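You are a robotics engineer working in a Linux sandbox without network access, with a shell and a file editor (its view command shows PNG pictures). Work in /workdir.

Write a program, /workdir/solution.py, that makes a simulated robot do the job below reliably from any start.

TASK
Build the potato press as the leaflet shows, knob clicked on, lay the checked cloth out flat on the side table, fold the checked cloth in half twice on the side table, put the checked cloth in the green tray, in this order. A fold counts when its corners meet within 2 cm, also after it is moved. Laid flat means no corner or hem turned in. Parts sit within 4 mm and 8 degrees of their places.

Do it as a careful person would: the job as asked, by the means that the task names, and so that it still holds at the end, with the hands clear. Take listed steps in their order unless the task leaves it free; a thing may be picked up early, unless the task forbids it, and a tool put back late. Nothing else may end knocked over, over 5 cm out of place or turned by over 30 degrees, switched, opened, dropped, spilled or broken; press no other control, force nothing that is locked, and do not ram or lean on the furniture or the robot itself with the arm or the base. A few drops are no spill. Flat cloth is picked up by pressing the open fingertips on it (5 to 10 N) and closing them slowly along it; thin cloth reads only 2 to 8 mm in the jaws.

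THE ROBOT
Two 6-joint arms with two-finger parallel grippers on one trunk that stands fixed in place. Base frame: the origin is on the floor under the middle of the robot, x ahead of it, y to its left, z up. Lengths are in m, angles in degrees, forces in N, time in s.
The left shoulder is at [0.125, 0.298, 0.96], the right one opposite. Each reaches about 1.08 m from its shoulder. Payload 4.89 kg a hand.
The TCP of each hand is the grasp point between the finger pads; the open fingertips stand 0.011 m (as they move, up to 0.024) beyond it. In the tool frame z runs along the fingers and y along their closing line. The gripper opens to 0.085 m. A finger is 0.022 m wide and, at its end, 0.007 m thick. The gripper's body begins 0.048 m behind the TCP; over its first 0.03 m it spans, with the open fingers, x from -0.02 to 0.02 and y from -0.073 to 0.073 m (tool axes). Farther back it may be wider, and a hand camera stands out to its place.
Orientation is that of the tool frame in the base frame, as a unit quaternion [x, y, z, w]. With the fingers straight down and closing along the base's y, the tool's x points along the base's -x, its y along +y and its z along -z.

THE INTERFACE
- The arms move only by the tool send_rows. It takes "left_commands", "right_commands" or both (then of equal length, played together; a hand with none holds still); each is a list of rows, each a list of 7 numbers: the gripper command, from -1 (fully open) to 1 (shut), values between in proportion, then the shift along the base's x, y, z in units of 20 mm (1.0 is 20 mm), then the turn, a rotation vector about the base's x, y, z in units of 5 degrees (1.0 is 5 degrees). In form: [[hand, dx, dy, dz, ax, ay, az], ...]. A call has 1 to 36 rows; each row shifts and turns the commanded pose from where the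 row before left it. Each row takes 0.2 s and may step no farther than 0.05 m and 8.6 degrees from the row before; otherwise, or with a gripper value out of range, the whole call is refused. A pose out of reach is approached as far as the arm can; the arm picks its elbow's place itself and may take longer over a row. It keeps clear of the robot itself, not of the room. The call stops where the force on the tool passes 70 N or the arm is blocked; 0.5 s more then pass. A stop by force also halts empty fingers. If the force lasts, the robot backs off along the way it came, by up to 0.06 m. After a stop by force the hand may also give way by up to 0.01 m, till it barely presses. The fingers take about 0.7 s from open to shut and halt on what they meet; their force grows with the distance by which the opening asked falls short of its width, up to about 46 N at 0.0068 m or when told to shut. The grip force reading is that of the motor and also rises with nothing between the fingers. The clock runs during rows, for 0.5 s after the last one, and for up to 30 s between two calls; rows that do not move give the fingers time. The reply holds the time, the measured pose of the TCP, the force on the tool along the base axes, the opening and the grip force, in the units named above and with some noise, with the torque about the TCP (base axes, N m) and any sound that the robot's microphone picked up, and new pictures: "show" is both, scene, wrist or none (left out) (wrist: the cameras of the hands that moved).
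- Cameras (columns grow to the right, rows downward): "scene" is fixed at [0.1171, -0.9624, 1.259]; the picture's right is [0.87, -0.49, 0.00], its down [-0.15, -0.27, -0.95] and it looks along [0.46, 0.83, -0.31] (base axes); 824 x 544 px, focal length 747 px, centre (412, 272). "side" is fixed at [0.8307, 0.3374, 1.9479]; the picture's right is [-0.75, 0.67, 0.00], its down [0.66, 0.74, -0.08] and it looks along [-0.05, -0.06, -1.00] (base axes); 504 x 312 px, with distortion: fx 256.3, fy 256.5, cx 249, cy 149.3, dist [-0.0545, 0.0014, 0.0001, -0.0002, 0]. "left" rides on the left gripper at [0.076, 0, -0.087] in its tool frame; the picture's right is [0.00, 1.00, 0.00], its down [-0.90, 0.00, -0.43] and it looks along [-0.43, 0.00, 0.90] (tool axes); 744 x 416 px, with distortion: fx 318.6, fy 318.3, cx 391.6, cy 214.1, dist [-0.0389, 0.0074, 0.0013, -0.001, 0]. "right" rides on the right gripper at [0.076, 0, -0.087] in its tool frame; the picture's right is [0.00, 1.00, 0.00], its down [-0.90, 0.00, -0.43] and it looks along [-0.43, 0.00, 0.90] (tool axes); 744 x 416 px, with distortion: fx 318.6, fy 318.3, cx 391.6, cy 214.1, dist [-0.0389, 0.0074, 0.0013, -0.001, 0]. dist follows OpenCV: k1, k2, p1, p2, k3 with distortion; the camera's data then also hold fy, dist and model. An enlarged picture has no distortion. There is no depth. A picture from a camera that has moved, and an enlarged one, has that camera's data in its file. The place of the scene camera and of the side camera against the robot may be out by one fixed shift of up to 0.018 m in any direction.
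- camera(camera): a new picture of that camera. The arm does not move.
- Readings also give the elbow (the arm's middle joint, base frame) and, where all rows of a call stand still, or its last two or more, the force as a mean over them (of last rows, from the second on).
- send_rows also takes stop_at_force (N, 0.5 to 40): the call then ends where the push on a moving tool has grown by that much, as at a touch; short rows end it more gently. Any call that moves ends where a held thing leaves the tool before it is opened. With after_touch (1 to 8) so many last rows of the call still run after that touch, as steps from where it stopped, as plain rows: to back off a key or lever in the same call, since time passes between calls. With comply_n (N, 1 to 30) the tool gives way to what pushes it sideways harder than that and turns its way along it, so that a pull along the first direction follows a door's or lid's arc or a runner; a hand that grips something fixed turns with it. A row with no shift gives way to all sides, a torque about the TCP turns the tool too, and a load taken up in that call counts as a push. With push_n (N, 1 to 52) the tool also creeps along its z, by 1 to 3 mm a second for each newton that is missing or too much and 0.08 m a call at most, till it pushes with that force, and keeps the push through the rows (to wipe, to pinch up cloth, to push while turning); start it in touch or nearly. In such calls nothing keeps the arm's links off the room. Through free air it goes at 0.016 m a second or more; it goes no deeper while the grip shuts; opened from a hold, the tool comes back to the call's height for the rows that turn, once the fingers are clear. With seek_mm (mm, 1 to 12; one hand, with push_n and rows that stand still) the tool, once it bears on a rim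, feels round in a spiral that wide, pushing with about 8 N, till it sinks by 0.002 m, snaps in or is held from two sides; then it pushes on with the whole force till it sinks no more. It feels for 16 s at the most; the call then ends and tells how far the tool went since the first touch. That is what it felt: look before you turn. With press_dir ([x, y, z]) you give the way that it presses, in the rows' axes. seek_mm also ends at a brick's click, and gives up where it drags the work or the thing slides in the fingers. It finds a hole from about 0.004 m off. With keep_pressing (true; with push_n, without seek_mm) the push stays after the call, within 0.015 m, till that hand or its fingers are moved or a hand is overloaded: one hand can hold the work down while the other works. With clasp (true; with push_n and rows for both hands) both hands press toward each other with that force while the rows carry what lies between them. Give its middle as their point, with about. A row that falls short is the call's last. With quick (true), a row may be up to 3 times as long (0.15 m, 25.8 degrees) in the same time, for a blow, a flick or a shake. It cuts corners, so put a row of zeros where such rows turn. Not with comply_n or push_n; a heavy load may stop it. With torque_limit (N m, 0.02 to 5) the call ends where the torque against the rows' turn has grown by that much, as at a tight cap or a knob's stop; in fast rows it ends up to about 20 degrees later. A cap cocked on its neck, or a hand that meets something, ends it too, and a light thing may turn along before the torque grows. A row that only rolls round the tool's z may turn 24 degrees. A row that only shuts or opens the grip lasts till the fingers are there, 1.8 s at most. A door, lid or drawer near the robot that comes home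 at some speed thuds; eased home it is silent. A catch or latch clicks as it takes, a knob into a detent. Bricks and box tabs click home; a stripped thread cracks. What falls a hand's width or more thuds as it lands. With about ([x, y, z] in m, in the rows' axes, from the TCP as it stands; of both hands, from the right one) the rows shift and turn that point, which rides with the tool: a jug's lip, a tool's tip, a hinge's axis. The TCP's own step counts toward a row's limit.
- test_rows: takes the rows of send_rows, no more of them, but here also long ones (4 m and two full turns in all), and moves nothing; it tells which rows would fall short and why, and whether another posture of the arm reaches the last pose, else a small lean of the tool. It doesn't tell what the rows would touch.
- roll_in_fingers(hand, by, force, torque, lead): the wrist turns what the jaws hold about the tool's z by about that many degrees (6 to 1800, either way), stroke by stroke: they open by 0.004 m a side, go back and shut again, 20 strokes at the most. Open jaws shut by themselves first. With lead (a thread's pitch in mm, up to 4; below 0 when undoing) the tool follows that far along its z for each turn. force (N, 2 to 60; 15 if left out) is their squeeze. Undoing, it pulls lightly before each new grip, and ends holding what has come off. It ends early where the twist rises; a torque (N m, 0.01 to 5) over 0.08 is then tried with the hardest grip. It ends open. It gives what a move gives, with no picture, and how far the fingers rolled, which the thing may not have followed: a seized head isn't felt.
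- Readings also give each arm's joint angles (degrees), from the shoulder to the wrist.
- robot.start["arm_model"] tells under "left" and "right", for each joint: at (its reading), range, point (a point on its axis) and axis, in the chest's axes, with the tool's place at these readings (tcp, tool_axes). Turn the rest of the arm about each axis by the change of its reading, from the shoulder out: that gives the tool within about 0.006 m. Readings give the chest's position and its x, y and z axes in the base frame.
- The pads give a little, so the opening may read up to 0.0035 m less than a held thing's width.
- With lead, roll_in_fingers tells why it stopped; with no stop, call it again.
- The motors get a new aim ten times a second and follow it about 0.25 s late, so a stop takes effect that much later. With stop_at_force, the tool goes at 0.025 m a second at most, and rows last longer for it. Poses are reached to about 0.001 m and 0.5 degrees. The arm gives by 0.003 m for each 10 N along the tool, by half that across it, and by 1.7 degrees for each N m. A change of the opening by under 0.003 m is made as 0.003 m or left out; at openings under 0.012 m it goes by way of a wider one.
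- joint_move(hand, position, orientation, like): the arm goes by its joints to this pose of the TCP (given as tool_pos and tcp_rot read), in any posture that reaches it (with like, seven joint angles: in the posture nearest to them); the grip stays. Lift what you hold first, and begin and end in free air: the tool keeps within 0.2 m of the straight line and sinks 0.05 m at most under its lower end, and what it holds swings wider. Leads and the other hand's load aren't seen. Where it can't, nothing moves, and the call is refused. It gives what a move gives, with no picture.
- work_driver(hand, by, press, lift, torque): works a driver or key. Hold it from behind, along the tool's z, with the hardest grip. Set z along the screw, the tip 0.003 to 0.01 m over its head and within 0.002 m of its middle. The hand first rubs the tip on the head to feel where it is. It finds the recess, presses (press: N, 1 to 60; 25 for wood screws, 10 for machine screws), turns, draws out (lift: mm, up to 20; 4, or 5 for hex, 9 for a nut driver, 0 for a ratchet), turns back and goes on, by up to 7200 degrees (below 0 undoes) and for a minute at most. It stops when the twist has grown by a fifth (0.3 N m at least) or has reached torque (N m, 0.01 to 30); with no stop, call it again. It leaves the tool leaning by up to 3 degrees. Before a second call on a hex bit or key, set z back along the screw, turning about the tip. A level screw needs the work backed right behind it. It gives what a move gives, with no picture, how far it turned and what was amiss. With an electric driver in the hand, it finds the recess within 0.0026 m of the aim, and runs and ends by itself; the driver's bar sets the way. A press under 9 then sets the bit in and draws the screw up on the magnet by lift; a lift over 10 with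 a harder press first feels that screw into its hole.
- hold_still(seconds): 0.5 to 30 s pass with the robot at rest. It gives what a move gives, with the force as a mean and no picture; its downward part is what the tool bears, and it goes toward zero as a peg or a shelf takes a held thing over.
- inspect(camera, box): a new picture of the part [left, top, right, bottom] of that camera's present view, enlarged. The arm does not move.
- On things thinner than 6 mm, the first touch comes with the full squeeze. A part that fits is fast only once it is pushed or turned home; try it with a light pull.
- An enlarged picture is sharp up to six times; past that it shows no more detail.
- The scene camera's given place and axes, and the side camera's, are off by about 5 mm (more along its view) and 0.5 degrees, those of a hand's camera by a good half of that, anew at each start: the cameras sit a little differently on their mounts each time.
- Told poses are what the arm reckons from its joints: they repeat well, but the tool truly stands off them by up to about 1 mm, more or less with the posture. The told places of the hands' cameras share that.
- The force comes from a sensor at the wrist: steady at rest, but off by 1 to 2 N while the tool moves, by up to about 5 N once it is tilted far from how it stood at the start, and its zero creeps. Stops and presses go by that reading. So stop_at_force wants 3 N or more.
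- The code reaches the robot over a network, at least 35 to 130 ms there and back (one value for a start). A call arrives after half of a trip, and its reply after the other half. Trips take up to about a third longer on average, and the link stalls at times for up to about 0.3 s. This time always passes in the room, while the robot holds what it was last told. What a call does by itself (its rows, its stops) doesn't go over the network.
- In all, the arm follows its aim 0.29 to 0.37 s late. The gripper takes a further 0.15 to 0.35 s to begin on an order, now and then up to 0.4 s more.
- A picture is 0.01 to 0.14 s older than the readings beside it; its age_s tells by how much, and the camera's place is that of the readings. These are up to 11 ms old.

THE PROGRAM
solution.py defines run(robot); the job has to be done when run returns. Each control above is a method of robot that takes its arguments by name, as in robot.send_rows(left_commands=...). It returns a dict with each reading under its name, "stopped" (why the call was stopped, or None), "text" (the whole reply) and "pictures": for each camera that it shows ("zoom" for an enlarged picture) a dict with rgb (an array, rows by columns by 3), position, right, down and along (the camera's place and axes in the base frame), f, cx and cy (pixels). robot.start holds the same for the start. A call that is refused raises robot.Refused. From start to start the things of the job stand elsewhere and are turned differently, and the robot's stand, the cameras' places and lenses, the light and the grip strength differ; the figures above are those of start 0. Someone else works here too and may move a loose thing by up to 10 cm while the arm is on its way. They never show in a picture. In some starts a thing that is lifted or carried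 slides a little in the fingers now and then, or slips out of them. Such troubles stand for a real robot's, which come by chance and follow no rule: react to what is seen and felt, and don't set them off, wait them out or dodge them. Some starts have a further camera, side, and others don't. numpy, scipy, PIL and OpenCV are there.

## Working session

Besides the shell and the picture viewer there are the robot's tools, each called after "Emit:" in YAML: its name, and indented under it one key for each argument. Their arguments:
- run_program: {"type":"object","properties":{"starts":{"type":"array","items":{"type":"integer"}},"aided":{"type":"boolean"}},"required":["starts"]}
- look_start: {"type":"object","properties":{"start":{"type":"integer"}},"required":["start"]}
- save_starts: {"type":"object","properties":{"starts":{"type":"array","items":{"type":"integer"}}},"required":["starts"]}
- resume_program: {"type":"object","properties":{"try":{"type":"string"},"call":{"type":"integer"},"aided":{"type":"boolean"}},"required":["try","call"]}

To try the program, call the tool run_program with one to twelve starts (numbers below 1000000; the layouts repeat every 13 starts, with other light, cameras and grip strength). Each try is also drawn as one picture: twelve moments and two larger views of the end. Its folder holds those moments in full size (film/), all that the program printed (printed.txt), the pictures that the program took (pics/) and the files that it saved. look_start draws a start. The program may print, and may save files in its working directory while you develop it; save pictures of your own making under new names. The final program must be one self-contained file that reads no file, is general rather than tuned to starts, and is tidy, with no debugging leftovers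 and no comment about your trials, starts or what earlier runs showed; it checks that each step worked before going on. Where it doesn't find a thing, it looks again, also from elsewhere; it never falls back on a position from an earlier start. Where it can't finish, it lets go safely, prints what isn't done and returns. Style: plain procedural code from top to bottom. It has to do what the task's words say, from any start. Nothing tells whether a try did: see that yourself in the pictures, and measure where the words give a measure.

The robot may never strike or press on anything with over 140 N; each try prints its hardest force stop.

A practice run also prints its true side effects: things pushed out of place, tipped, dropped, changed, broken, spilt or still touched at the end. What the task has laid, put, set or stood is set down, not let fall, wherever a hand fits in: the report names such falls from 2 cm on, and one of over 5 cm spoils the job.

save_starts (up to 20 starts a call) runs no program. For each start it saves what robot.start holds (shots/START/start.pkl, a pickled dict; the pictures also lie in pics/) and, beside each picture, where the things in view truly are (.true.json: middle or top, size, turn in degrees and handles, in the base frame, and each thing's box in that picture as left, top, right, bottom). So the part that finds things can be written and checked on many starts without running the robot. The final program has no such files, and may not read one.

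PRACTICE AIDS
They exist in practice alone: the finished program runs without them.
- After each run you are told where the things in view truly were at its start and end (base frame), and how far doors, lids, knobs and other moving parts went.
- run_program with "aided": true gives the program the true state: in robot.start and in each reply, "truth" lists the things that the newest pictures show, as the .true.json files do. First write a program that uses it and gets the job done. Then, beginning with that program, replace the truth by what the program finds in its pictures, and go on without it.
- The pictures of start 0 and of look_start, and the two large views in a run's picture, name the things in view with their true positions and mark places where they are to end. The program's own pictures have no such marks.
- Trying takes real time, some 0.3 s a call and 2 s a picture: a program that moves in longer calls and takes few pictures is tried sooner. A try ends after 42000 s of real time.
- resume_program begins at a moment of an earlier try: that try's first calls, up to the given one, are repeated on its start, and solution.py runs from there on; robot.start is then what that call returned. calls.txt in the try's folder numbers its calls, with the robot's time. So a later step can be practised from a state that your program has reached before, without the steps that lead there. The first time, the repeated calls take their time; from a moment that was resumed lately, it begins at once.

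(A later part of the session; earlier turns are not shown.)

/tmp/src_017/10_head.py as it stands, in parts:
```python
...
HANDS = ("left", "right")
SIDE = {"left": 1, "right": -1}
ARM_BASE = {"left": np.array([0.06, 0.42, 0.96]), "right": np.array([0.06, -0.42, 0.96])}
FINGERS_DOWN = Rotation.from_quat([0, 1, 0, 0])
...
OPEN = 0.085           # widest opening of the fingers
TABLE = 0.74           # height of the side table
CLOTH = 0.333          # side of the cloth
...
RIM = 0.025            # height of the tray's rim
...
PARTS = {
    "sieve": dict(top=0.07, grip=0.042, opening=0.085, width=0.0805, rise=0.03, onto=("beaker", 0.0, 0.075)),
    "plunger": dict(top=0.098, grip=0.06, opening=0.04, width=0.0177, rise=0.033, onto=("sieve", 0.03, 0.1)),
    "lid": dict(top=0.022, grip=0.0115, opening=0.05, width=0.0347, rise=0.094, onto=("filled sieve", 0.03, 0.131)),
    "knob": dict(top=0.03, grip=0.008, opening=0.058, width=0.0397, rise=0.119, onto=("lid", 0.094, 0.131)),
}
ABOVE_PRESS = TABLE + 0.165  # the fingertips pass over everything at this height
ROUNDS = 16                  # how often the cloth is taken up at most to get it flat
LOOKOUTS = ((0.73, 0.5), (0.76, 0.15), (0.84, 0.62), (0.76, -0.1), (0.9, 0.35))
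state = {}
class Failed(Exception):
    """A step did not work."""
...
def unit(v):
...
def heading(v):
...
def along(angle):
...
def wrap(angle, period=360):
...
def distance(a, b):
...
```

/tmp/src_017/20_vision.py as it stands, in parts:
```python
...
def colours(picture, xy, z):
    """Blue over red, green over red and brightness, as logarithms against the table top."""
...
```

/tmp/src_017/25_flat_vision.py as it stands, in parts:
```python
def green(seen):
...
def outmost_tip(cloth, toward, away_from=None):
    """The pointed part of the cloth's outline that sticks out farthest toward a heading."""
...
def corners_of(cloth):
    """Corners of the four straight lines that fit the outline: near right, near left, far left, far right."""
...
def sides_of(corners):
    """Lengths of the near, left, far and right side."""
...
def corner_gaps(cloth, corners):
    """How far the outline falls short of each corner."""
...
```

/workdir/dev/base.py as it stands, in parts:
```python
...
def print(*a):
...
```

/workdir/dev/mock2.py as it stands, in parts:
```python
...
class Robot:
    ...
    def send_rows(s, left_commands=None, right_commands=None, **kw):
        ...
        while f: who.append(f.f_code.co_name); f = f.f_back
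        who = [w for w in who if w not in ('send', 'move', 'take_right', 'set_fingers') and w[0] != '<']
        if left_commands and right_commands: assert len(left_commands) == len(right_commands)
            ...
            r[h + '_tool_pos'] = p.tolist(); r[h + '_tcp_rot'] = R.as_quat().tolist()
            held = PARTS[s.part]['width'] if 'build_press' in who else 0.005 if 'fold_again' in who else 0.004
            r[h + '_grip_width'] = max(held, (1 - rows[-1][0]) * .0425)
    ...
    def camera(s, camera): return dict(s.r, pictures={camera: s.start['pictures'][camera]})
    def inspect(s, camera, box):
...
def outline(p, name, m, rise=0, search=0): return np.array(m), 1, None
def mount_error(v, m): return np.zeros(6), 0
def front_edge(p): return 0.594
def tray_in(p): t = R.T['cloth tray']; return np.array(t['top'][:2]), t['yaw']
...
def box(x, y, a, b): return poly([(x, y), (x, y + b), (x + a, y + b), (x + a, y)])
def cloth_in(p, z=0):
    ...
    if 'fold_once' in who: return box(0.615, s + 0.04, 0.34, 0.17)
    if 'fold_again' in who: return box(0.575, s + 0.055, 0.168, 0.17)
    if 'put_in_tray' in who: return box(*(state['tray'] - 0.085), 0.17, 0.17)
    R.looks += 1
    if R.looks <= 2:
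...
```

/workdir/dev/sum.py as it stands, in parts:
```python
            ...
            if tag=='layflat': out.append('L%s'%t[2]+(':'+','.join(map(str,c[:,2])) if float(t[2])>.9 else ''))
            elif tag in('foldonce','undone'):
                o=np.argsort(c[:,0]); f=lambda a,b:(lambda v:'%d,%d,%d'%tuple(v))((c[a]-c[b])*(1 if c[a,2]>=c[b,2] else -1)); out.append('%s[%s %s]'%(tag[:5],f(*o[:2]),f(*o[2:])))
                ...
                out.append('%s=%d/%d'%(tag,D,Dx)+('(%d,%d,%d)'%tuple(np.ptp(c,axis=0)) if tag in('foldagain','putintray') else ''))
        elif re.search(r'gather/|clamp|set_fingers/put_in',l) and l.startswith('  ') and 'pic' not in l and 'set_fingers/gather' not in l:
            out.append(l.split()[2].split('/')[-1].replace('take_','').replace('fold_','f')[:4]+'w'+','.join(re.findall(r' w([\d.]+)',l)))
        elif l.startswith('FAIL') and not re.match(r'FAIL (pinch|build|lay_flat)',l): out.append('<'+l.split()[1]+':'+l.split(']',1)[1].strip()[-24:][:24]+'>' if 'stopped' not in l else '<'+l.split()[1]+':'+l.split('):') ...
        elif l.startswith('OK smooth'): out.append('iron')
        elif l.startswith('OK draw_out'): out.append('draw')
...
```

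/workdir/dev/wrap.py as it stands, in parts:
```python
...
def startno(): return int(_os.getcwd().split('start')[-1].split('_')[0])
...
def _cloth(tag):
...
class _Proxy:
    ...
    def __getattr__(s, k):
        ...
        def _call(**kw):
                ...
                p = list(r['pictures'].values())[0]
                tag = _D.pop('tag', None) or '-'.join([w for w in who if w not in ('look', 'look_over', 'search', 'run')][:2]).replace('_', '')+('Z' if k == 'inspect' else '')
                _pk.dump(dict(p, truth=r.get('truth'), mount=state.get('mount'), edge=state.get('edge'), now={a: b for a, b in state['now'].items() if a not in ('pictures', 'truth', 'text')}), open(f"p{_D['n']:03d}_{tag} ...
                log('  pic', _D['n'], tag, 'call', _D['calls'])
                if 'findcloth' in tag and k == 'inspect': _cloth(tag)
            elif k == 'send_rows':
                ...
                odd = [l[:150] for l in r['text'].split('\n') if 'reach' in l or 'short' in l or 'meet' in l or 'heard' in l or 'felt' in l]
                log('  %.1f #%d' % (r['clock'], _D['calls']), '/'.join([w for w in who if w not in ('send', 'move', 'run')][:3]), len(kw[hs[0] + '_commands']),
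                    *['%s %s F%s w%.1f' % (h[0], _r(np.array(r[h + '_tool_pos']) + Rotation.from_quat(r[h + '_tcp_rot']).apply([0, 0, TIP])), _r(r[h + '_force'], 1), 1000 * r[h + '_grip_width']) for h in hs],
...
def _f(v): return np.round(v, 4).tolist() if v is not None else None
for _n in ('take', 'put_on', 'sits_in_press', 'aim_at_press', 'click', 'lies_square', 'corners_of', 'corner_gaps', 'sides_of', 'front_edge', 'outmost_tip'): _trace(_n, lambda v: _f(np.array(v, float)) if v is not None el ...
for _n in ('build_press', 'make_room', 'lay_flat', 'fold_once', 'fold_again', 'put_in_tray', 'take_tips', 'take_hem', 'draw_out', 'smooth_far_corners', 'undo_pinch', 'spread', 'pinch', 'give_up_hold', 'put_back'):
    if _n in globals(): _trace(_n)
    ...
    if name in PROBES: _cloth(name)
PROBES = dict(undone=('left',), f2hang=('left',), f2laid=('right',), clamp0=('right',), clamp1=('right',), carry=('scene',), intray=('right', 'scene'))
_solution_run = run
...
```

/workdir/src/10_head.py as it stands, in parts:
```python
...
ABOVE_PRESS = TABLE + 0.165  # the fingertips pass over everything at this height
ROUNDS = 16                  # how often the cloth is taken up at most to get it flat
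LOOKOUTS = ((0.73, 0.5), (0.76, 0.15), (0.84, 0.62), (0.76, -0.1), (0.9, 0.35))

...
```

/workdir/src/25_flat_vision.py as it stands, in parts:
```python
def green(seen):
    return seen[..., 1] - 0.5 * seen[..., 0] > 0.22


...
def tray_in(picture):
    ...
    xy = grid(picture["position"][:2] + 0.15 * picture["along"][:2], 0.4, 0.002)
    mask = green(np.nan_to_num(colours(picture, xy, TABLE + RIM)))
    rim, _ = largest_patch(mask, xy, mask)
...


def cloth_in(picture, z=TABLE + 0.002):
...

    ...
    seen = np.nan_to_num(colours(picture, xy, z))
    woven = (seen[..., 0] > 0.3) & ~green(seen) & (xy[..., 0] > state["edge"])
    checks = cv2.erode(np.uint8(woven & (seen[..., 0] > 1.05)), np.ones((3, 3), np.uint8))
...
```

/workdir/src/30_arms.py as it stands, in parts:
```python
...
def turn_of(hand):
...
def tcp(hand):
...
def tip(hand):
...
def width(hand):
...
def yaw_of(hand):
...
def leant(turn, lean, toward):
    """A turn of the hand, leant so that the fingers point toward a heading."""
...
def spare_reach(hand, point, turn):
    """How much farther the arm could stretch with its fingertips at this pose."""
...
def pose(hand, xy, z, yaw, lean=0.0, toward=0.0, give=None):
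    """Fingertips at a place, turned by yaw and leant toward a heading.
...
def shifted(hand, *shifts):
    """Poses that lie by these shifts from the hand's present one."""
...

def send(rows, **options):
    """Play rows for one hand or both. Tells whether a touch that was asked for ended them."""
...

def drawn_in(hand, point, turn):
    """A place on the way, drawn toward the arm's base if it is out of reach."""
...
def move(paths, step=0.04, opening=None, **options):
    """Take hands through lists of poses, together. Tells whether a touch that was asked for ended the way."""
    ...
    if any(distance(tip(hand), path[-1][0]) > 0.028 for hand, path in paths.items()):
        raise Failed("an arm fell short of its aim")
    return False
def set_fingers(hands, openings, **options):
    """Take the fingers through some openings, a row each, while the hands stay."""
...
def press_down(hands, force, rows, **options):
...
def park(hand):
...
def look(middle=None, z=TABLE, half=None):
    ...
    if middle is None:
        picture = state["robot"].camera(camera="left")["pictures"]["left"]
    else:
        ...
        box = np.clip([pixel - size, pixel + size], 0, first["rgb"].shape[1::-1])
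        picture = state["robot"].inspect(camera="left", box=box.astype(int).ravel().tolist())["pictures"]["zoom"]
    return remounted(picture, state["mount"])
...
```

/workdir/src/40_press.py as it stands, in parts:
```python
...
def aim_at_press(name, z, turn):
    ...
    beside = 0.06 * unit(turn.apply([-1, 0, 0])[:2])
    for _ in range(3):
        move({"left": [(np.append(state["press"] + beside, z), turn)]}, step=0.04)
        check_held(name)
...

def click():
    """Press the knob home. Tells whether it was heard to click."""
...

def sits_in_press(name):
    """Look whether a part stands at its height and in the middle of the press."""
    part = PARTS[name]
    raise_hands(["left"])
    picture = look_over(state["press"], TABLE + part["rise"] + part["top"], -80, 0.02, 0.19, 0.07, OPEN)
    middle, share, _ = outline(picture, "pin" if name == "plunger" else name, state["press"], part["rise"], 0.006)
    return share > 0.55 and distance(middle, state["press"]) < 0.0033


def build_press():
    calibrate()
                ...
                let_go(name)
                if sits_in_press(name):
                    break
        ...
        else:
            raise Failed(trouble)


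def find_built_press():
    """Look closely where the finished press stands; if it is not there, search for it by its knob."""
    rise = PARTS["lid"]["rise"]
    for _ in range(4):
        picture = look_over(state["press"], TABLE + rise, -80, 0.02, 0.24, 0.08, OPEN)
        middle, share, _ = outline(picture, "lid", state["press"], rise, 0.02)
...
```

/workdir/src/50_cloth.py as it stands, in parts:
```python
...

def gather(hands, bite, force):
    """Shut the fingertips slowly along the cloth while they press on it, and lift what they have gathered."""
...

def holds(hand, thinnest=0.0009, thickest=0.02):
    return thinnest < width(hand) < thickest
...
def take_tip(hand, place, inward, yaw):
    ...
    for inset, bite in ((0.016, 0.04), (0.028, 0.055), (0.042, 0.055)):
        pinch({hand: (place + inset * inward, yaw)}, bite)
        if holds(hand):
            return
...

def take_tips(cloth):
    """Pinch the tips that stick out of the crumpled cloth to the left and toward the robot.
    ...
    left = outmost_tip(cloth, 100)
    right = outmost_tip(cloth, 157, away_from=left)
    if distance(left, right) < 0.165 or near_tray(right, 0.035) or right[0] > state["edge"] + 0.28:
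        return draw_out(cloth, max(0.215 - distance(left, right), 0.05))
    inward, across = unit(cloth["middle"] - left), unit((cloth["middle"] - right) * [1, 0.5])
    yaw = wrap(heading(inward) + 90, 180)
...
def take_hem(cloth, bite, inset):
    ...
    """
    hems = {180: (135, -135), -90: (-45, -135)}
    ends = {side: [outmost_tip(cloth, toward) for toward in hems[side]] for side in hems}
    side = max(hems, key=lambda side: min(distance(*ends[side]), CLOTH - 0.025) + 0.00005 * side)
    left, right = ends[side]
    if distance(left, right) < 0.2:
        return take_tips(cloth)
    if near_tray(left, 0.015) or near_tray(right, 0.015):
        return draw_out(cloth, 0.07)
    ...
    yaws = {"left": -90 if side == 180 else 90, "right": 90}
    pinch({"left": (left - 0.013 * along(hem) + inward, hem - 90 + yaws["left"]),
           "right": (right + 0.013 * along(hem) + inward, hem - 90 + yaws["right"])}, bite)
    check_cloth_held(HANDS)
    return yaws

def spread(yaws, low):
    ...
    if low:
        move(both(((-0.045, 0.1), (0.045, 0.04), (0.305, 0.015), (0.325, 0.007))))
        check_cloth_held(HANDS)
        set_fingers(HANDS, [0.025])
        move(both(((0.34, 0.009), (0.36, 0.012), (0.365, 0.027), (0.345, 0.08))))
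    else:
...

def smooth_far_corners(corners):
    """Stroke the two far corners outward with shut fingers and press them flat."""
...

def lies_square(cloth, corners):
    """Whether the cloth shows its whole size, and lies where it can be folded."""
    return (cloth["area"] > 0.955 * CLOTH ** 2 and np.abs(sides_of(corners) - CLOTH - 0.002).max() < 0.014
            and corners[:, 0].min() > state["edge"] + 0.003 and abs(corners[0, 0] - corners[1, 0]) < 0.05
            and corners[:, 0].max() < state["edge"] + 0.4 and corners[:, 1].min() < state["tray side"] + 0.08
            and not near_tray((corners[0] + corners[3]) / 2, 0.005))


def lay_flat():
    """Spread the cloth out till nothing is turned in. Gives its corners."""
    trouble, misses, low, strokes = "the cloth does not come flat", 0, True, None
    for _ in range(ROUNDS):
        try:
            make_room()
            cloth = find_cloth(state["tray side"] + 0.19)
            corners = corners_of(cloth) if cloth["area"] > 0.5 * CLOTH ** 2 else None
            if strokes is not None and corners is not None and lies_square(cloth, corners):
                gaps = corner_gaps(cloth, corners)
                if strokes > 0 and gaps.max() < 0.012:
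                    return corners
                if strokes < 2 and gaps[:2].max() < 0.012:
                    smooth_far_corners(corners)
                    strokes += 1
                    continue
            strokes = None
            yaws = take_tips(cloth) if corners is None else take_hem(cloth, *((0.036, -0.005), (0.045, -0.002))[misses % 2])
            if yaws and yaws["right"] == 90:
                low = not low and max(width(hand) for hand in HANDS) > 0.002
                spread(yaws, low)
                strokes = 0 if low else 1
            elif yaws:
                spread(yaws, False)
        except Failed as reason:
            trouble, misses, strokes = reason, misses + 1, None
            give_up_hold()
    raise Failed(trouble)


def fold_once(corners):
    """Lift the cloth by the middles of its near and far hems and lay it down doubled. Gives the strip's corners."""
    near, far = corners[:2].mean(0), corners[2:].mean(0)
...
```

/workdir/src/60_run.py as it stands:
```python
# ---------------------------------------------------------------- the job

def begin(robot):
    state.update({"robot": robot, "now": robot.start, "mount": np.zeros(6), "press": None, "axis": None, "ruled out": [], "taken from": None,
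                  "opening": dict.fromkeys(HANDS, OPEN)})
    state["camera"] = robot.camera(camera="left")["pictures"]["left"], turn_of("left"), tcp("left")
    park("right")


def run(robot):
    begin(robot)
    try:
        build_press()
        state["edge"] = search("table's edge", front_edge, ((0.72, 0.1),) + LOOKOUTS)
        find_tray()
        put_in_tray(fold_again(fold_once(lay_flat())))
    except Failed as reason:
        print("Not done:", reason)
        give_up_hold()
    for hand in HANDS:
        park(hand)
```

View /workdir/m.png

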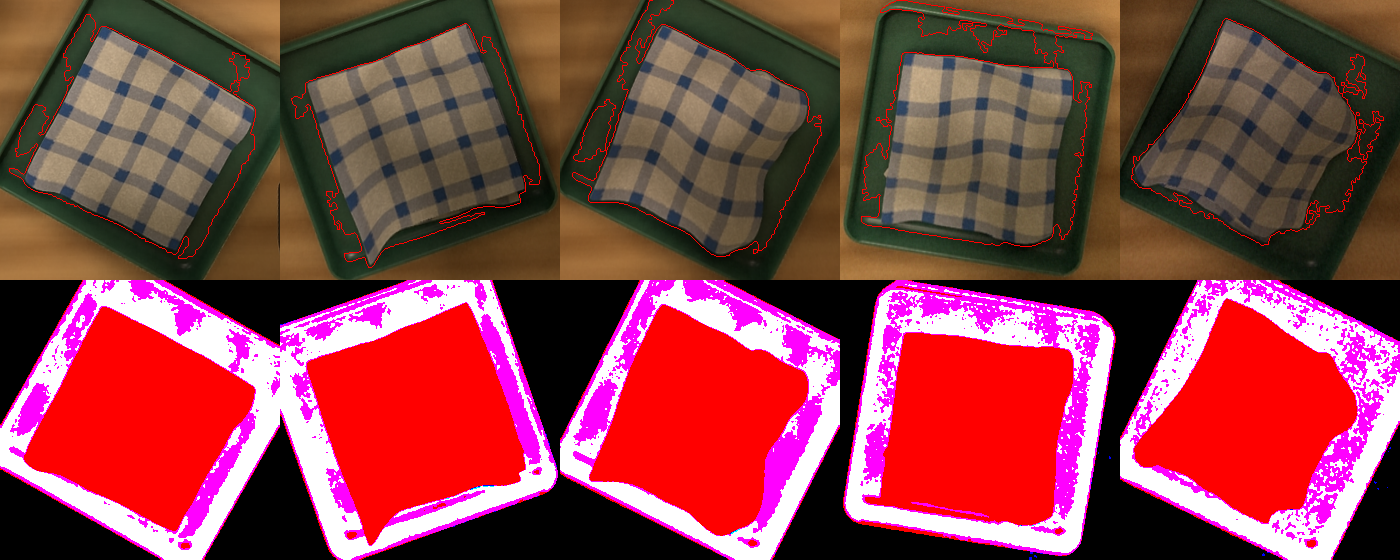

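```bash
cd /workdir && rm -rf /tmp/src_018 && cp -r src /tmp/src_018 && python - <<'E'
import re
def sub(path, old, new, count=1):
    s=open(path).read(); assert s.count(old)>=1, (path, old[:60]); open(path,'w').write(s.replace(old,new) if count==0 else s.replace(old,new,count))
def cut(path, a, b, new):
    s=open(path).read(); i=s.index(a); j=s.index(b,i) if b else len(s); open(path,'w').write(s[:i]+new+s[j:])

# ---- vision
sub('src/20_vision.py','''def green(seen):
    return seen[..., 1] - 0.5 * seen[..., 0] > 0.22
''','''def greenness(seen):
    return seen[..., 1] - 0.5 * seen[..., 0]
''') if 'def green' in open('src/20_vision.py').read() else sub('src/25_flat_vision.py','''def green(seen):
    return seen[..., 1] - 0.5 * seen[..., 0] > 0.22
''','''def greenness(seen):
    return seen[..., 1] - 0.5 * seen[..., 0]
''')
sub('src/25_flat_vision.py','mask = green(np.nan_to_num(colours(picture, xy, TABLE + RIM)))','mask = greenness(np.nan_to_num(colours(picture, xy, TABLE + RIM))) > 0.15')
sub('src/25_flat_vision.py','~green(seen)','(greenness(seen) < 0.06)')

# ---- arms
cut('src/30_arms.py','def send(rows','def drawn_in','''def call(control, **arguments):
    try:
        return getattr(state["robot"], control)(**arguments)
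    except state["robot"].Refused as refusal:
        raise Failed(refusal)


def send(rows, **options):
    """Play rows for one hand or both. Tells whether a touch that was asked for ended them."""
    count = len(next(iter(rows.values())))
    for first in range(0, count, 36):
        state["now"] = call("send_rows", **{hand + "_commands": rows[hand][first:first + 36] for hand in rows}, **options)
        stopped = state["now"]["stopped"]
        if stopped and "stop_at_force" in options and "asked" in stopped:
            return True
        if stopped and "left the tool" in stopped:
            break
        if stopped:
            raise Failed(stopped)
    return False


''')
sub('src/30_arms.py','raise Failed("an arm fell short of its aim")','raise Failed(state["now"]["stopped"] or "an arm fell short of its aim")')
sub('src/30_arms.py','state["robot"].camera(camera="left")','call("camera", camera="left")')
sub('src/30_arms.py','state["robot"].inspect(camera="left", ','call("inspect", camera="left", ')

# ---- press
cut('src/40_press.py','    for _ in range(3):\n        aim = aim_at_press','def click','''    for attempt in range(3):
        aim = aim_at_press(name, tip("left")[2], turn)
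        move({"left": [(np.append(aim, z), turn) for z in (clear + 0.03, clear + 0.012)]}, step=0.03)
        check_held(name)
        touched = any(move({"left": [(np.append(aim, z), turn)]}, step=0.005, stop_at_force=5) for z in (seat + 0.01, seat - 0.008))
        if touched and tip("left")[2] > seat + (0.004 if attempt else 0.02):
            press_down(["left"], 10, 3, seek_mm=5)
        if touched and -0.006 < tip("left")[2] - seat < 0.02 and (name != "knob" or click()):
            return
        move({"left": shifted("left", [0, 0, clear + 0.04 - tip("left")[2]])}, step=0.02)
    raise Failed(f"the {name} does not go into its place")


''')
cut('src/40_press.py','def sits_in_press','def build_press','''def sits_in_press(name):
    """Look whether a part stands at its height and in the middle of the press."""
    part = PARTS[name]
    raise_hands(["left"])
    picture = look_over(state["press"], TABLE + part["rise"] + part["top"], -80, 0.02, 0.19, 0.07, OPEN)
    middle, share, _ = outline(picture, "pin" if name == "plunger" else name, state["press"], part["rise"], 0.008)
    return share > 0.55 and distance(middle, state["press"]) < 0.007


''')
sub('src/40_press.py','if sits_in_press(name):','if name == "knob" or sits_in_press(name):')
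sub('src/40_press.py','''        else:
            raise Failed(trouble)


def find_built''','''        else:
            raise Failed(trouble)
    find_built_press()


def find_built''')
sub('src/40_press.py','''    rise = PARTS["lid"]["rise"]
    for _ in range(4):''','''    rise = PARTS["lid"]["rise"]
    raise_hands(["left"])
    for _ in range(4):''')

# ---- cloth
P='src/50_cloth.py'
cut(P,'def gather(','def holds(','''def reach_over(spots, bite):
    """Bring the open fingertips close over the cloth. spots: place and yaw by hand."""
    paths = {}
    for hand, (place, yaw) in spots.items():
        outward = yaw if abs(wrap(yaw - heading(place - ARM_BASE[hand][:2]))) < 90 else yaw + 180
        heights = (0.12 if tip(hand)[2] > TABLE + 0.06 else 0.032, 0.032)
        paths[hand] = [over_cloth(hand, place, height, yaw, outward) for height in heights]
    move({hand: path[:1] for hand, path in paths.items()}, opening=bite)
    move({hand: path[1:] for hand, path in paths.items()}, step=0.023)


def set_on_table(hands):
    move({hand: shifted(hand, [0, 0, TABLE + 0.005 - tip(hand)[2]]) for hand in hands}, step=0.005, stop_at_force=12)
    if any(tip(hand)[2] > TABLE + 0.018 for hand in hands):
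        raise Failed("the fingers met something over the cloth")


def pinch(hands, bite):
    """Press the open fingertips on the cloth, shut them slowly along it, and lift what they have gathered."""
    set_on_table(hands)
    set_fingers(hands, [bite, bite, *np.arange(bite - 0.005, 0.0115, -0.005), 0, 0, 0], push_n=7, press_dir=[0, 0, -1])
    move({hand: shifted(hand, [0, 0, 0.02]) for hand in hands}, step=0.02)
    set_fingers(hands, [0.0])


def undo_pinch(hand, bite):
    """Press the shut fingertips on the table and open them there, which draws the pinched cloth out flat."""
    set_on_table([hand])
    set_fingers([hand], [0, 0, *np.arange(0.015, bite, 0.005), bite], push_n=7, press_dir=[0, 0, -1])
    move({hand: shifted(hand, [0, 0, 0.025])}, step=0.02)


''')
sub(P,'''        pinch({hand: (place + inset * inward, yaw)}, bite)
''','''        reach_over({hand: (place + inset * inward, yaw)}, bite)
        pinch([hand], bite)
''')
sub(P,'''def take_tips(cloth):''','''def fetch_from_tray(cloth):
    """Pinch the cloth where it is nearest to the tray's middle, and lay it on the table."""
    places = np.vstack([cloth["middle"], cloth["hem"] + 0.2 * (cloth["middle"] - cloth["hem"])])
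    place = places[np.argmin(np.linalg.norm(places - state["tray"], axis=1))]
    park("left")
    take_tip("right", place, unit(state["tray"] + 0.001 - place), 45)
    move({"right": [over_cloth("right", place, 0.3, 45)]})
    give_up_hold()


def take_tips(cloth):''')
sub(P,'''    right = outmost_tip(cloth, 157, away_from=left)
''','''    right = outmost_tip(cloth, 157, away_from=left)
    if near_tray(left, 0.035):
        return fetch_from_tray(cloth)
''')
cut(P,'    hems = {180','    if near_tray(left, 0.015)','''    hems = {180: (135, -135), -90: (-45, -135)}
    ends = {side: [outmost_tip(cloth, toward) for toward in hems[side]] for side in hems}
    side = max(hems, key=lambda side: min(distance(*ends[side]), CLOTH - 0.025) + 0.00005 * side)
    left, right = ends[side]
    if distance(left, right) < 0.2 or right[0] > state["edge"] + 0.2:
        return take_tips(cloth)
''')
cut(P,'    pinch({"left": (left - 0.013','    check_cloth_held(HANDS)\n    return yaws','''    reach_over({"left": (left - 0.013 * along(hem) + inward, hem - 90 + yaws["left"]),
                "right": (right + 0.013 * along(hem) + inward, hem - 90 + yaws["right"])}, bite)
    pinch(HANDS, bite)
''')
sub(P,'(0.305, 0.015), (0.325, 0.007)','(0.31, 0.015), (0.33, 0.007)')
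sub(P,'((0.34, 0.009), (0.36, 0.012), (0.365, 0.027), (0.345, 0.08))','((0.345, 0.009), (0.363, 0.012), (0.367, 0.027), (0.345, 0.08))')
cut(P,'def smooth_far_corners',None,'''def lies_square(cloth, corners):
    """Whether the cloth shows its whole size, and lies where it can be folded."""
    return (cloth["area"] > 0.955 * CLOTH ** 2 and np.abs(sides_of(corners) - CLOTH - 0.002).max() < 0.014
            and corner_gaps(cloth, corners).max() < 0.012 and abs(corners[0, 0] - corners[1, 0]) < 0.06
            and corners[:, 0].min() > state["edge"] - 0.002 and 0.008 < corners[:2, 0].mean() - state["edge"] < 0.06
            and corners[:, 1].min() < state["tray side"] + 0.08 and not near_tray((corners[0] + corners[3]) / 2, 0.005))


def corner_height(corner):
    """How high the far left corner stands up, from how far it shifts between a steep view and a slanting one."""
    reaches, slants = [], []
    for ahead, depth in ((0.09, 0.32), (0.23, 0.21)):
        picture = look_over(corner, TABLE, 45, ahead, depth, 0.07)
        hem = cloth_in(picture)["hem"]
        reaches.append(np.max(hem @ along(45), initial=0))
        slants.append((corner - picture["position"][:2]) @ along(45) / (picture["position"][2] - TABLE))
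    return (reaches[1] - reaches[0]) / (slants[1] - slants[0])


def lay_flat():
    """Spread the cloth out till nothing is turned in and the corner that ends on top lies flat. Gives the corners."""
    trouble, misses, by_hem = "the cloth does not come flat", 0, True
    for count in range(ROUNDS):
        try:
            make_room()
            cloth = find_cloth(state["tray side"] + 0.19)
            share = cloth["area"] / CLOTH ** 2
            if share > 0.9 and lies_square(cloth, corners := corners_of(cloth)) and corner_height(corners[2]) < ear_limit(count):
                return corners
            if share > (0.42 if by_hem else 0.8):
                yaws = take_hem(cloth, *((0.036, -0.005), (0.045, -0.002))[misses % 2])
            else:
                yaws = take_tips(cloth)
            if yaws:
                spread(yaws, yaws["right"] == 90 and all(holds(hand, 0.002) for hand in HANDS))
            by_hem = True
        except Failed as reason:
            trouble, misses, by_hem = reason, misses + 1, not by_hem
            give_up_hold()
    raise Failed(trouble)


def ear_limit(count):
    return 0.008 + 0.0007 * count


def fold_once(corners):
    """Lift the cloth by the middles of its near and far hems and lay it down doubled. Gives the strip's corners."""
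    near, far = corners[:2].mean(0), corners[2:].mean(0)
    inward = unit(far - near)
    move({"left": [pose("left", far, TABLE + 0.2, 0)]})
    reach_over({"left": (far - 0.016 * inward, heading(corners[2] - corners[3]) - 90),
                "right": (near + 0.015 * inward, heading(corners[1] - corners[0]) - 90)}, 0.05)
    pinch(HANDS, 0.05)
    check_cloth_held(HANDS, thickest=0.0045)
    state["one ridge"] = min(width("left"), width("right"))
    side, half = state["tray side"], distance(tip("left"), tip("right")) / 2
    move({hand: [over_cloth(hand, tip(hand)[:2], 0.08, yaw_of(hand))] for hand in HANDS}, step=0.03)
    way = ((0.21, 0.18), (0.31, 0.18), (0.32, 0.155), (0.27, 0.125), (0.22, 0.08), (0.16, 0.035), (0.11, 0.015), (0.06, 0.008))
    move({hand: [over_cloth(hand, (state["edge"] + 0.19 + SIDE[hand] * half, side + y), z, 0) for y, z in way]
          for hand in HANDS}, step=0.03)
    check_cloth_held(HANDS)
    release(HANDS)

    cloth = find_cloth(side + 0.12)
    corners = corners_of(cloth)
    if np.abs(sides_of(corners) - [0.17, 0.342, 0.17, 0.342]).max() > 0.012:
        raise Failed("the corners of the first fold do not meet")
    return corners


def fold_again(corners):
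    """Lift the strip by its middle and lay it down doubled, the new fold just over the table's edge. Gives its y."""
    edge, y = state["edge"], state["tray side"] + 0.105
    open_side, fold_side = corners[1:3].mean(0), corners[[0, 3]].mean(0)
    inward = unit(fold_side - open_side)
    yaw = heading(corners[2:].mean(0) - corners[:2].mean(0))
    reach_over({"left": (open_side + 0.018 * inward, yaw - 90), "right": (fold_side - 0.022 * inward, yaw + 90)}, 0.05)
    pinch(["right"], 0.05)
    check_cloth_held(["right"])
    # The raised fold arches both layers, so that the left fingers gather the lower one too.
    for closer, higher in arches():
        move({"right": shifted("right", np.append(-closer * inward, higher))}, step=0.02)
        probe("arched")
        pinch(["left"], 0.05)
        if holds("left", state["one ridge"] + 0.0005):
            break
        undo_pinch("left", 0.05)
    check_cloth_held(HANDS)
    half = distance(tip("left")[:2], tip("right")[:2]) / 2 + sum(closer for closer, _ in arches()[:1]) / 2

    def both(way, aside=0.0):
        return {hand: [pose(hand, (edge + x, y + SIDE[hand] * (half + aside)), TABLE + z, -90 * SIDE[hand], lean)
                       for x, z, lean in way] for hand in HANDS}

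    move(both([(open_side[0] - edge, 0.18, 0)]), step=0.04)
    probe("f2hang")
    move(both(((0.275, 0.18, 10), (0.285, 0.16, 15), (0.225, 0.125, 15), (0.165, 0.07, 25), (0.105, 0.032, 38),
               (0.06, 0.018, 50), (0.03, 0.013, 62), (0.0, 0.011, 70), (-0.001, 0.005, 70))), step=0.03)
    check_cloth_held(HANDS)
    move(both([(-0.003, 0.008, 70)] * 3), opening=0.018)
    move(both([(-0.003, 0.008, 70)], 0.045), step=0.015)
    move(both(((0.003, 0.022, 70), (0.06, 0.06, 55), (0.12, 0.12, 30), (0.12, 0.17, 10)), 0.05), step=0.03)

    corners = corners_of(find_cloth(y))
    if np.abs(sides_of(corners) - [0.172, 0.154, 0.17, 0.154]).max() > 0.012:
        raise Failed("the corners of the second fold do not meet")
    return corners[:2, 1].mean()


def arches():
    return ((0.006, 0.025), (0.012, 0.025))


def side_by_side(way):
    """Poses of both hands on the folded cloth's near side, toed in. way: their middle, height, lean and heading."""
    toe = Rotation.from_euler("y", -20, degrees=True)
    return {hand: [(np.append(middle + SIDE[hand] * 0.052 * along(toward + 90), TABLE + z),
                    leant(Rotation.from_euler("z", toward - 90 * SIDE[hand], degrees=True) * FINGERS_DOWN, lean, toward) * toe)
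                   for middle, z, lean, toward in way] for hand in HANDS}


def put_in_tray(y):
    """Take the folded cloth by the fold that overhangs the table and draw it over the far rim into the tray."""
    def at_edge(*way):
        return side_by_side([((state["edge"] + x, y), z, lean, 0) for x, z, lean in way])

    find_tray()
    tray, toward = state["tray"], wrap(state["tray heading"] - 10, 90) + 10
    move({"left": [pose("left", (state["edge"] + 0.12, y + 0.1), TABLE + 0.2, -90)]}, opening=0.05)
    move(at_edge((0.1, 0.16, 30)), opening=0.05)
    move(at_edge((0.06, 0.1, 60), (0.0, 0.06, 73), (-0.03, 0.04, 74), (-0.03, 0.002, 74), (-0.002, -0.004, 73)), step=0.03)
    probe("clamp0")
    move(at_edge((0.0, 0.002, 73)), step=0.003, opening=0.03)
    move(at_edge((0.001, 0.005, 73)), step=0.003, opening=0.015)
    set_fingers(HANDS, [0.0])
    probe("clamp1")
    check_cloth_held(HANDS, 0.002)

    move(at_edge((0.005, 0.03, 72), (0.05, 0.11, 62), (0.11, 0.19, 55)))
    move(side_by_side([(tray + 0.125 * along(toward), 0.19, 58, toward)]))
    check_cloth_held(HANDS, 0.002)
    probe("carry")
    way = ((0.125, 0.148, 58), (0.08, 0.135, 55), (0.04, 0.11, 50), (0.005, 0.075, 46), (-0.02, 0.045, 43), (-0.04, 0.025, 41), (-0.05, 0.016, 40))
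    move(side_by_side([(tray + ahead * along(toward), z, lean, toward) for ahead, z, lean in way]), step=0.025)
    check_cloth_held(HANDS, 0.002)
    probe("intray")
    move({hand: shifted(hand, *[[0, 0, 0.004]] * 3) for hand in HANDS}, opening=0.016)
    backward = np.append(-np.sin(np.radians(40)) * along(toward), np.cos(np.radians(40)))
    move({hand: shifted(hand, *np.outer([0.015, 0.035, 0.09], backward)) for hand in HANDS}, step=0.03)
    move({hand: [pose(hand, tip(hand)[:2] + [-0.03, 0.05 * SIDE[hand]], ABOVE_PRESS, -45 * SIDE[hand])] for hand in HANDS})

    cloth = find_cloth(tray[1])
    corners = corners_of(cloth)
    if not near_tray(cloth["middle"], 0.001) or np.abs(sides_of(corners) - 0.17).max() > 0.018:
        raise Failed("the cloth does not lie folded in the tray")


def probe(name):
    pass


''')
open('src/60_run.py','w').write('''# ---------------------------------------------------------------- the job

def begin(robot):
    state.update({"robot": robot, "now": robot.start, "mount": np.zeros(6), "opening": dict.fromkeys(HANDS, OPEN),
                  "press": None, "axis": None, "ruled out": [], "taken from": None})
    state["camera"] = call("camera", camera="left")["pictures"]["left"], turn_of("left"), tcp("left")
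    park("right")


def clear_hands():
    for hand in reversed(HANDS):
        try:
            give_up_hold()
            park(hand)
        except Failed as reason:
            print(f"The {hand} hand is not parked:", reason)


def run(robot):
    done = 0
    try:
        begin(robot)
        build_press()
        done = 1
        state["edge"] = search("table's edge", front_edge, ((0.72, 0.1),) + LOOKOUTS)
        find_tray()
        for attempts_left in reversed(range(ATTEMPTS)):
            done = 1
            corners = lay_flat()
            try:
                done = 2
                y = fold_again(fold_once(corners))
                done = 3
                put_in_tray(y)
                break
            except Failed:
                if not attempts_left:
                    raise
                give_up_hold()
        print("Done:", ", ".join(STEPS))
    except Failed as reason:
        print("Not done:", ", ".join(STEPS[done:]), f"({reason})")
    clear_hands()
''')
sub('src/10_head.py','ROUNDS = 16 ','ATTEMPTS = 4                 # how often the cloth is spread and folded afresh at most\nROUNDS = 16 ')
sub('src/10_head.py','LOOKOUTS = (','STEPS = ("build the press", "lay the cloth flat", "fold it twice", "put it in the tray")\nLOOKOUTS = (')
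E
sed -i "s/for _n in ('take', 'put_on', /for _n in ('corner_height', 'take', 'put_on', /; s/'smooth_far_corners', /'fetch_from_tray', /; s/not in ('look', 'look_over', 'search', 'run')/not in ('look', 'look_over', 'search', 'run', 'call')/; s/not in ('send', 'move', 'run')/not in ('send', 'move', 'run', 'call')/" dev/wrap.py
python - <<'E'
s=open('/workdir/dev/mock2.py').read()
s=s.replace("('send', 'move', 'take_right', 'set_fingers')","('send', 'move', 'call', 'set_fingers')").replace("return box(0.575, s + 0.055, 0.168, 0.17)","return box(0.594, s + 0.02, 0.154, 0.17)").replace("    R.looks += 1","    if 'corner_height' in who: return box(0.617, s + 0.022, 0.333, 0.333)\n    R.looks += 1")
open('/workdir/dev/mock2.py','w').write(s)
E
python dev/mock2.py | cut -c1-330; python /tmp/g.py 018 foldonce,foldagain,putintray
```

```text
Not done: lay the cloth flat, fold it twice, put it in the tray (the cloth does not come flat)
0 calls 362 t 669 side -0.033 make_room.l:2/45/d726/z218
Not done: lay the cloth flat, fold it twice, put it in the tray (the cloth does not come flat)
1 calls 362 t 669 side -0.033 
Not done: lay the cloth flat, fold it twice, put it in the tray (the cloth does not come flat)
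2 calls 362 t 670 side -0.026 
Not done: lay the cloth flat, fold it twice, put it in the tray (the cloth does not come flat)
3 calls 362 t 671 side -0.007 
Not done: lay the cloth flat, fold it twice, put it in the tray (the cloth does not come flat)
4 calls 362 t 677 side 0.063 
Not done: lay the cloth flat, fold it twice, put it in the tray (the cloth does not come flat)
5 calls 362 t 674 side 0.013 
Not done: lay the cloth flat, fold it twice, put it in the tray (the cloth does not come flat)
6 calls 362 t 673 side 0.029 
Not done: lay the cloth flat, fold it twice, put it in the tray (the cloth does not come flat)
7 calls 362 t 678 side 0.063 make_room.l:2/45/d700/z206
Not done: lay the cloth flat, fold it twice, put it in the tray (the cloth does not come flat)
8 calls 362 t 670 side -0.020 make_room.l:2/45/d753/z217
Not done: lay the cloth flat, fold it twice, put it in the tray (the cloth does not come flat)
9 calls 362 t 673 side 0.038 make_room.l:2/45/d725/z210
Not done: lay the cloth flat, fold it twice, put it in the tray (the cloth does not come flat)
10 calls 362 t 674 side 0.041 make_room.l:2/45/d723/z210
Not done: lay the cloth flat, fold it twice, put it in the tray (the cloth does not come flat)
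11 calls 362 t 678 side 0.046 
Not done: lay the cloth flat, fold it twice, put it in the tray (the cloth does not come flat)
12 calls 353 t 646 side 0.030 make_room.l:2/45/d719/z211
102 foldonce spread 336 sides [172 338 167 342] gaps [ 1  7  3 14] box [346. 173.] fill 0.960
93 foldonce spread 340 sides [169 341 170 340] gaps [1 1 3 2] box [172. 344.] fill 0.985
94 foldonce spread 338 sides [171 342 168 342] gaps [0 4 2 2] box [346. 173.] fill 0.977
95 foldonce spread 339 sides [172 341 168 342] gaps [0 2 6 0] box [349. 173.] fill 0.973
96 foldonce spread 337 sides [171 340 168 342] gaps [1 4 4 2] box [346. 173.] fill 0.972
102 foldagain spread 15 sides [170 153 175 157] gaps [0 0 3 9] box [180. 158.] fill 0.947
93 foldagain spread 35 sides [168 161 176 154] gaps [ 0  0 11 10] box [180. 162.] fill 0.940
94 foldagain spread 11 sides [172 155 170 153] gaps [0 0 2 0] box [176. 157.] fill 0.969
96 foldagain spread 11 sides [174 154 168 153] gaps [0 0 1 0] box [175. 158.] fill 0.963
99 foldagain spread 60 sides [186 157 169 163] gaps [ 0 14 18  5] box [190. 168.] fill 0.895
102 putintray spread 15 sides [178 166 168 175] gaps [3 6 0 2] box [180. 179.] fill 0.925
93 putintray spread 28 sides [197 180 149 177] gaps [21  4  7  3] box [194. 180.] fill 0.903
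94 putintray spread 35 sides [167 180 164 177] gaps [ 5  2 12  1] box [176. 191.] fill 0.887
96 putintray spread 72 sides [170 176 170 172] gaps [3 3 7 2] box [187. 182.] fill 0.883
99 putintray spread 48 sides [162 162 158 188] gaps [ 6 13 10  2] box [174. 194.] fill 0.841<string>:927: RuntimeWarning: invalid value encountered in scalar divide
```

```bash
cd /workdir && python - <<'E'
s=open('src/50_cloth.py').read()
s=s.replace('''distance(tip("left")[:2], tip("right")[:2]) / 2 + sum(closer for closer, _ in arches()[:1]) / 2''','''distance(tip("left"), tip("right")) / 2''')
open('src/50_cloth.py','w').write(s)
s=open('dev/mock2.py').read()
s=s.replace("def front_edge(p)","_ch = corner_height\ndef corner_height(c):\n    with np.errstate(all='ignore'): _ch(c)\n    return 0\ndef front_edge(p)").replace("0.005 if 'fold_again' in who else 0.004","0.005 if 'fold_again' in who else 0.0024")
open('dev/mock2.py','w').write(s)
E
python dev/mock2.py | grep -v '^Done' | sed 's/make_room[^ ]* *//' | cut -c1-330
```

```text
0 calls 147 t 255 side -0.033 put_in_tray.l:8/74/d348/z147
1 calls 147 t 255 side -0.033 put_in_tray.l:36/74/d348/z143
2 calls 147 t 255 side -0.026 put_in_tray.l:36/74/d344/z140
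3 calls 147 t 257 side -0.007 put_in_tray.l:6/74/d334/z147 put_in_tray.r:209/74/d460/z138
4 calls 147 t 258 side 0.063 fold_again.l:109/70/d319/z240 put_in_tray.l:39/74/d304/z140 put_in_tray.r:117/74/d483/z138
5 calls 147 t 257 side 0.013 put_in_tray.l:18/74/d325/z140 put_in_tray.r:130/74/d475/z139
6 calls 147 t 256 side 0.029 fold_again.l:101/70/d333/z240 put_in_tray.l:38/74/d318/z186
7 calls 147 t 259 side 0.063 fold_again.l:109/70/d319/z240 put_in_tray.l:39/74/d304/z142 put_in_tray.r:190/74/d457/z143
8 calls 147 t 256 side -0.020 put_in_tray.l:4/74/d341/z146 put_in_tray.r:201/74/d451/z138
9 calls 147 t 256 side 0.038 fold_again.l:103/70/d329/z240 put_in_tray.l:38/74/d314/z139 put_in_tray.r:167/74/d455/z139
10 calls 147 t 257 side 0.041 fold_again.l:104/70/d328/z240 put_in_tray.l:33/74/d313/z140 put_in_tray.r:126/74/d482/z138
11 calls 147 t 261 side 0.046 fold_again.l:105/70/d326/z240 put_in_tray.l:33/74/d310/z152 put_in_tray.r:204/74/d483/z144
12 calls 138 t 230 side 0.030 fold_again.l:101/70/d333/z240 put_in_tray.l:29/74/d317/z140
```

```bash
cd /workdir && cat > /tmp/k.py <<'E'
import glob
exec(''.join(open(f).read() for f in sorted(glob.glob('/workdir/src/*.py'))))
for y in (0.168,0.175):
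  for w in ((0.1,0.16,30),(0.13,0.16,30),(0.1,0.12,55),(0.06,0.1,60),(0.07,0.09,68),(0.0,0.06,73),(0.0,0.05,77),(-0.03,0.04,74),(-0.03,0.035,78),(-0.03,0.002,74),(-0.03,0.002,78),(-0.002,-0.004,73),(0.005,0.03,72),(0.05,0.11,62),(0.07,0.1,68),(0.11,0.19,55),(0.14,0.19,55)):
    p=side_by_side([((0.594+w[0],y),w[1],w[2],0)])['left'][0]
    print(w,int(1000*(0.816-spare_reach('left',*p))),end='; ')
  print()
E
python /tmp/k.py
```

```text
(0.1, 0.16, 30) 429; (0.13, 0.16, 30) 458; (0.1, 0.12, 55) 365; (0.06, 0.1, 60) 328; (0.07, 0.09, 68) 350; (0.0, 0.06, 73) 312; (0.0, 0.05, 77) 332; (-0.03, 0.04, 74) 304; (-0.03, 0.035, 78) 322; (-0.03, 0.002, 74) 331; (-0.03, 0.002, 78) 347; (-0.002, -0.004, 73) 352; (0.005, 0.03, 72) 331; (0.05, 0.11, 62) 317; (0.07, 0.1, 68) 346; (0.11, 0.19, 55) 375; (0.14, 0.19, 55) 405; 
(0.1, 0.16, 30) 427; (0.13, 0.16, 30) 457; (0.1, 0.12, 55) 363; (0.06, 0.1, 60) 326; (0.07, 0.09, 68) 347; (0.0, 0.06, 73) 310; (0.0, 0.05, 77) 329; (-0.03, 0.04, 74) 301; (-0.03, 0.035, 78) 320; (-0.03, 0.002, 74) 329; (-0.03, 0.002, 78) 345; (-0.002, -0.004, 73) 350; (0.005, 0.03, 72) 329; (0.05, 0.11, 62) 314; (0.07, 0.1, 68) 344; (0.11, 0.19, 55) 373; (0.14, 0.19, 55) 403; 
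```

```bash
cd /workdir && python - <<'E'
s=open('src/50_cloth.py').read()
s=s.replace("at_edge((0.1, 0.16, 30))","at_edge((0.12, 0.16, 30))").replace("(0.06, 0.1, 60), (0.0, 0.06, 73), (-0.03, 0.04, 74), (-0.03, 0.002, 74), (-0.002, -0.004, 73)","(0.08, 0.09, 68), (0.0, 0.052, 77), (-0.03, 0.04, 78), (-0.03, 0.002, 77), (-0.002, -0.004, 73)").replace("(0.005, 0.03, 72), (0.05, 0.11, 62), (0.11, 0.19, 55)","(0.005, 0.03, 73), (0.07, 0.1, 68), (0.12, 0.19, 55)")
open('src/50_cloth.py','w').write(s)
s=open('dev/wrap.py').read()
s=s.replace("PROBES = dict(undone=('left',), f2hang=('left',), f2laid=('right',), clamp0=('right',), clamp1=('right',), carry=('scene',), intray=('right', 'scene'))","PROBES = dict(arched=('left',), f2hang=('left',), clamp0=('left',), clamp1=('left',), carry=('scene',), intray=('left',))")
s=s.replace("if 'findcloth' in tag and k == 'inspect': _cloth(tag)","if 'findcloth' in tag and k == 'inspect': _cloth(tag)")
open('dev/wrap.py','w').write(s)
s=open('dev/sum.py').read()
s=s.replace("elif tag in('foldonce','undone'):","elif tag in('foldonce','undone','arched'):").replace("r'gather/|clamp|set_fingers/put_in'","r'set_fingers/pinch/\\S+ 1 |set_fingers/put_in'").replace(" and 'set_fingers/gather' not in l","").replace("        elif l.startswith('OK smooth')","        elif l.startswith('OK corner_height'): out.append('h%.0f'%(1000*float(l.split()[-1])))\n        elif l.startswith('OK fetch'): out.append('fetch')\n        elif l.startswith('OK smooth')")
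open('dev/sum.py','w').write(s)
open('dev/x_half.py','w').write('''ROUNDS = 9
ATTEMPTS = 1
def arches(): return ((0.006, 0.025), (0.012, 0.025)) if startno() % 2 else ((0.014, 0.045), (0.014, 0.02))
''')
E
python dev/mock2.py 4 7 0 | grep -v '^Done' | sed 's/make_room[^ ]* *//' | cut -c1-330; dev/build.sh dev dev/x_half.py
```

```text
4 calls 147 t 258 side 0.063 fold_again.l:109/70/d319/z240 put_in_tray.l:39/78/d319/z140 put_in_tray.r:117/78/d485/z138
7 calls 147 t 259 side 0.063 fold_again.l:109/70/d319/z240 put_in_tray.l:39/78/d319/z142 put_in_tray.r:190/78/d457/z143
0 calls 147 t 255 side -0.033 put_in_tray.l:8/78/d361/z147
1192 solution.py
```

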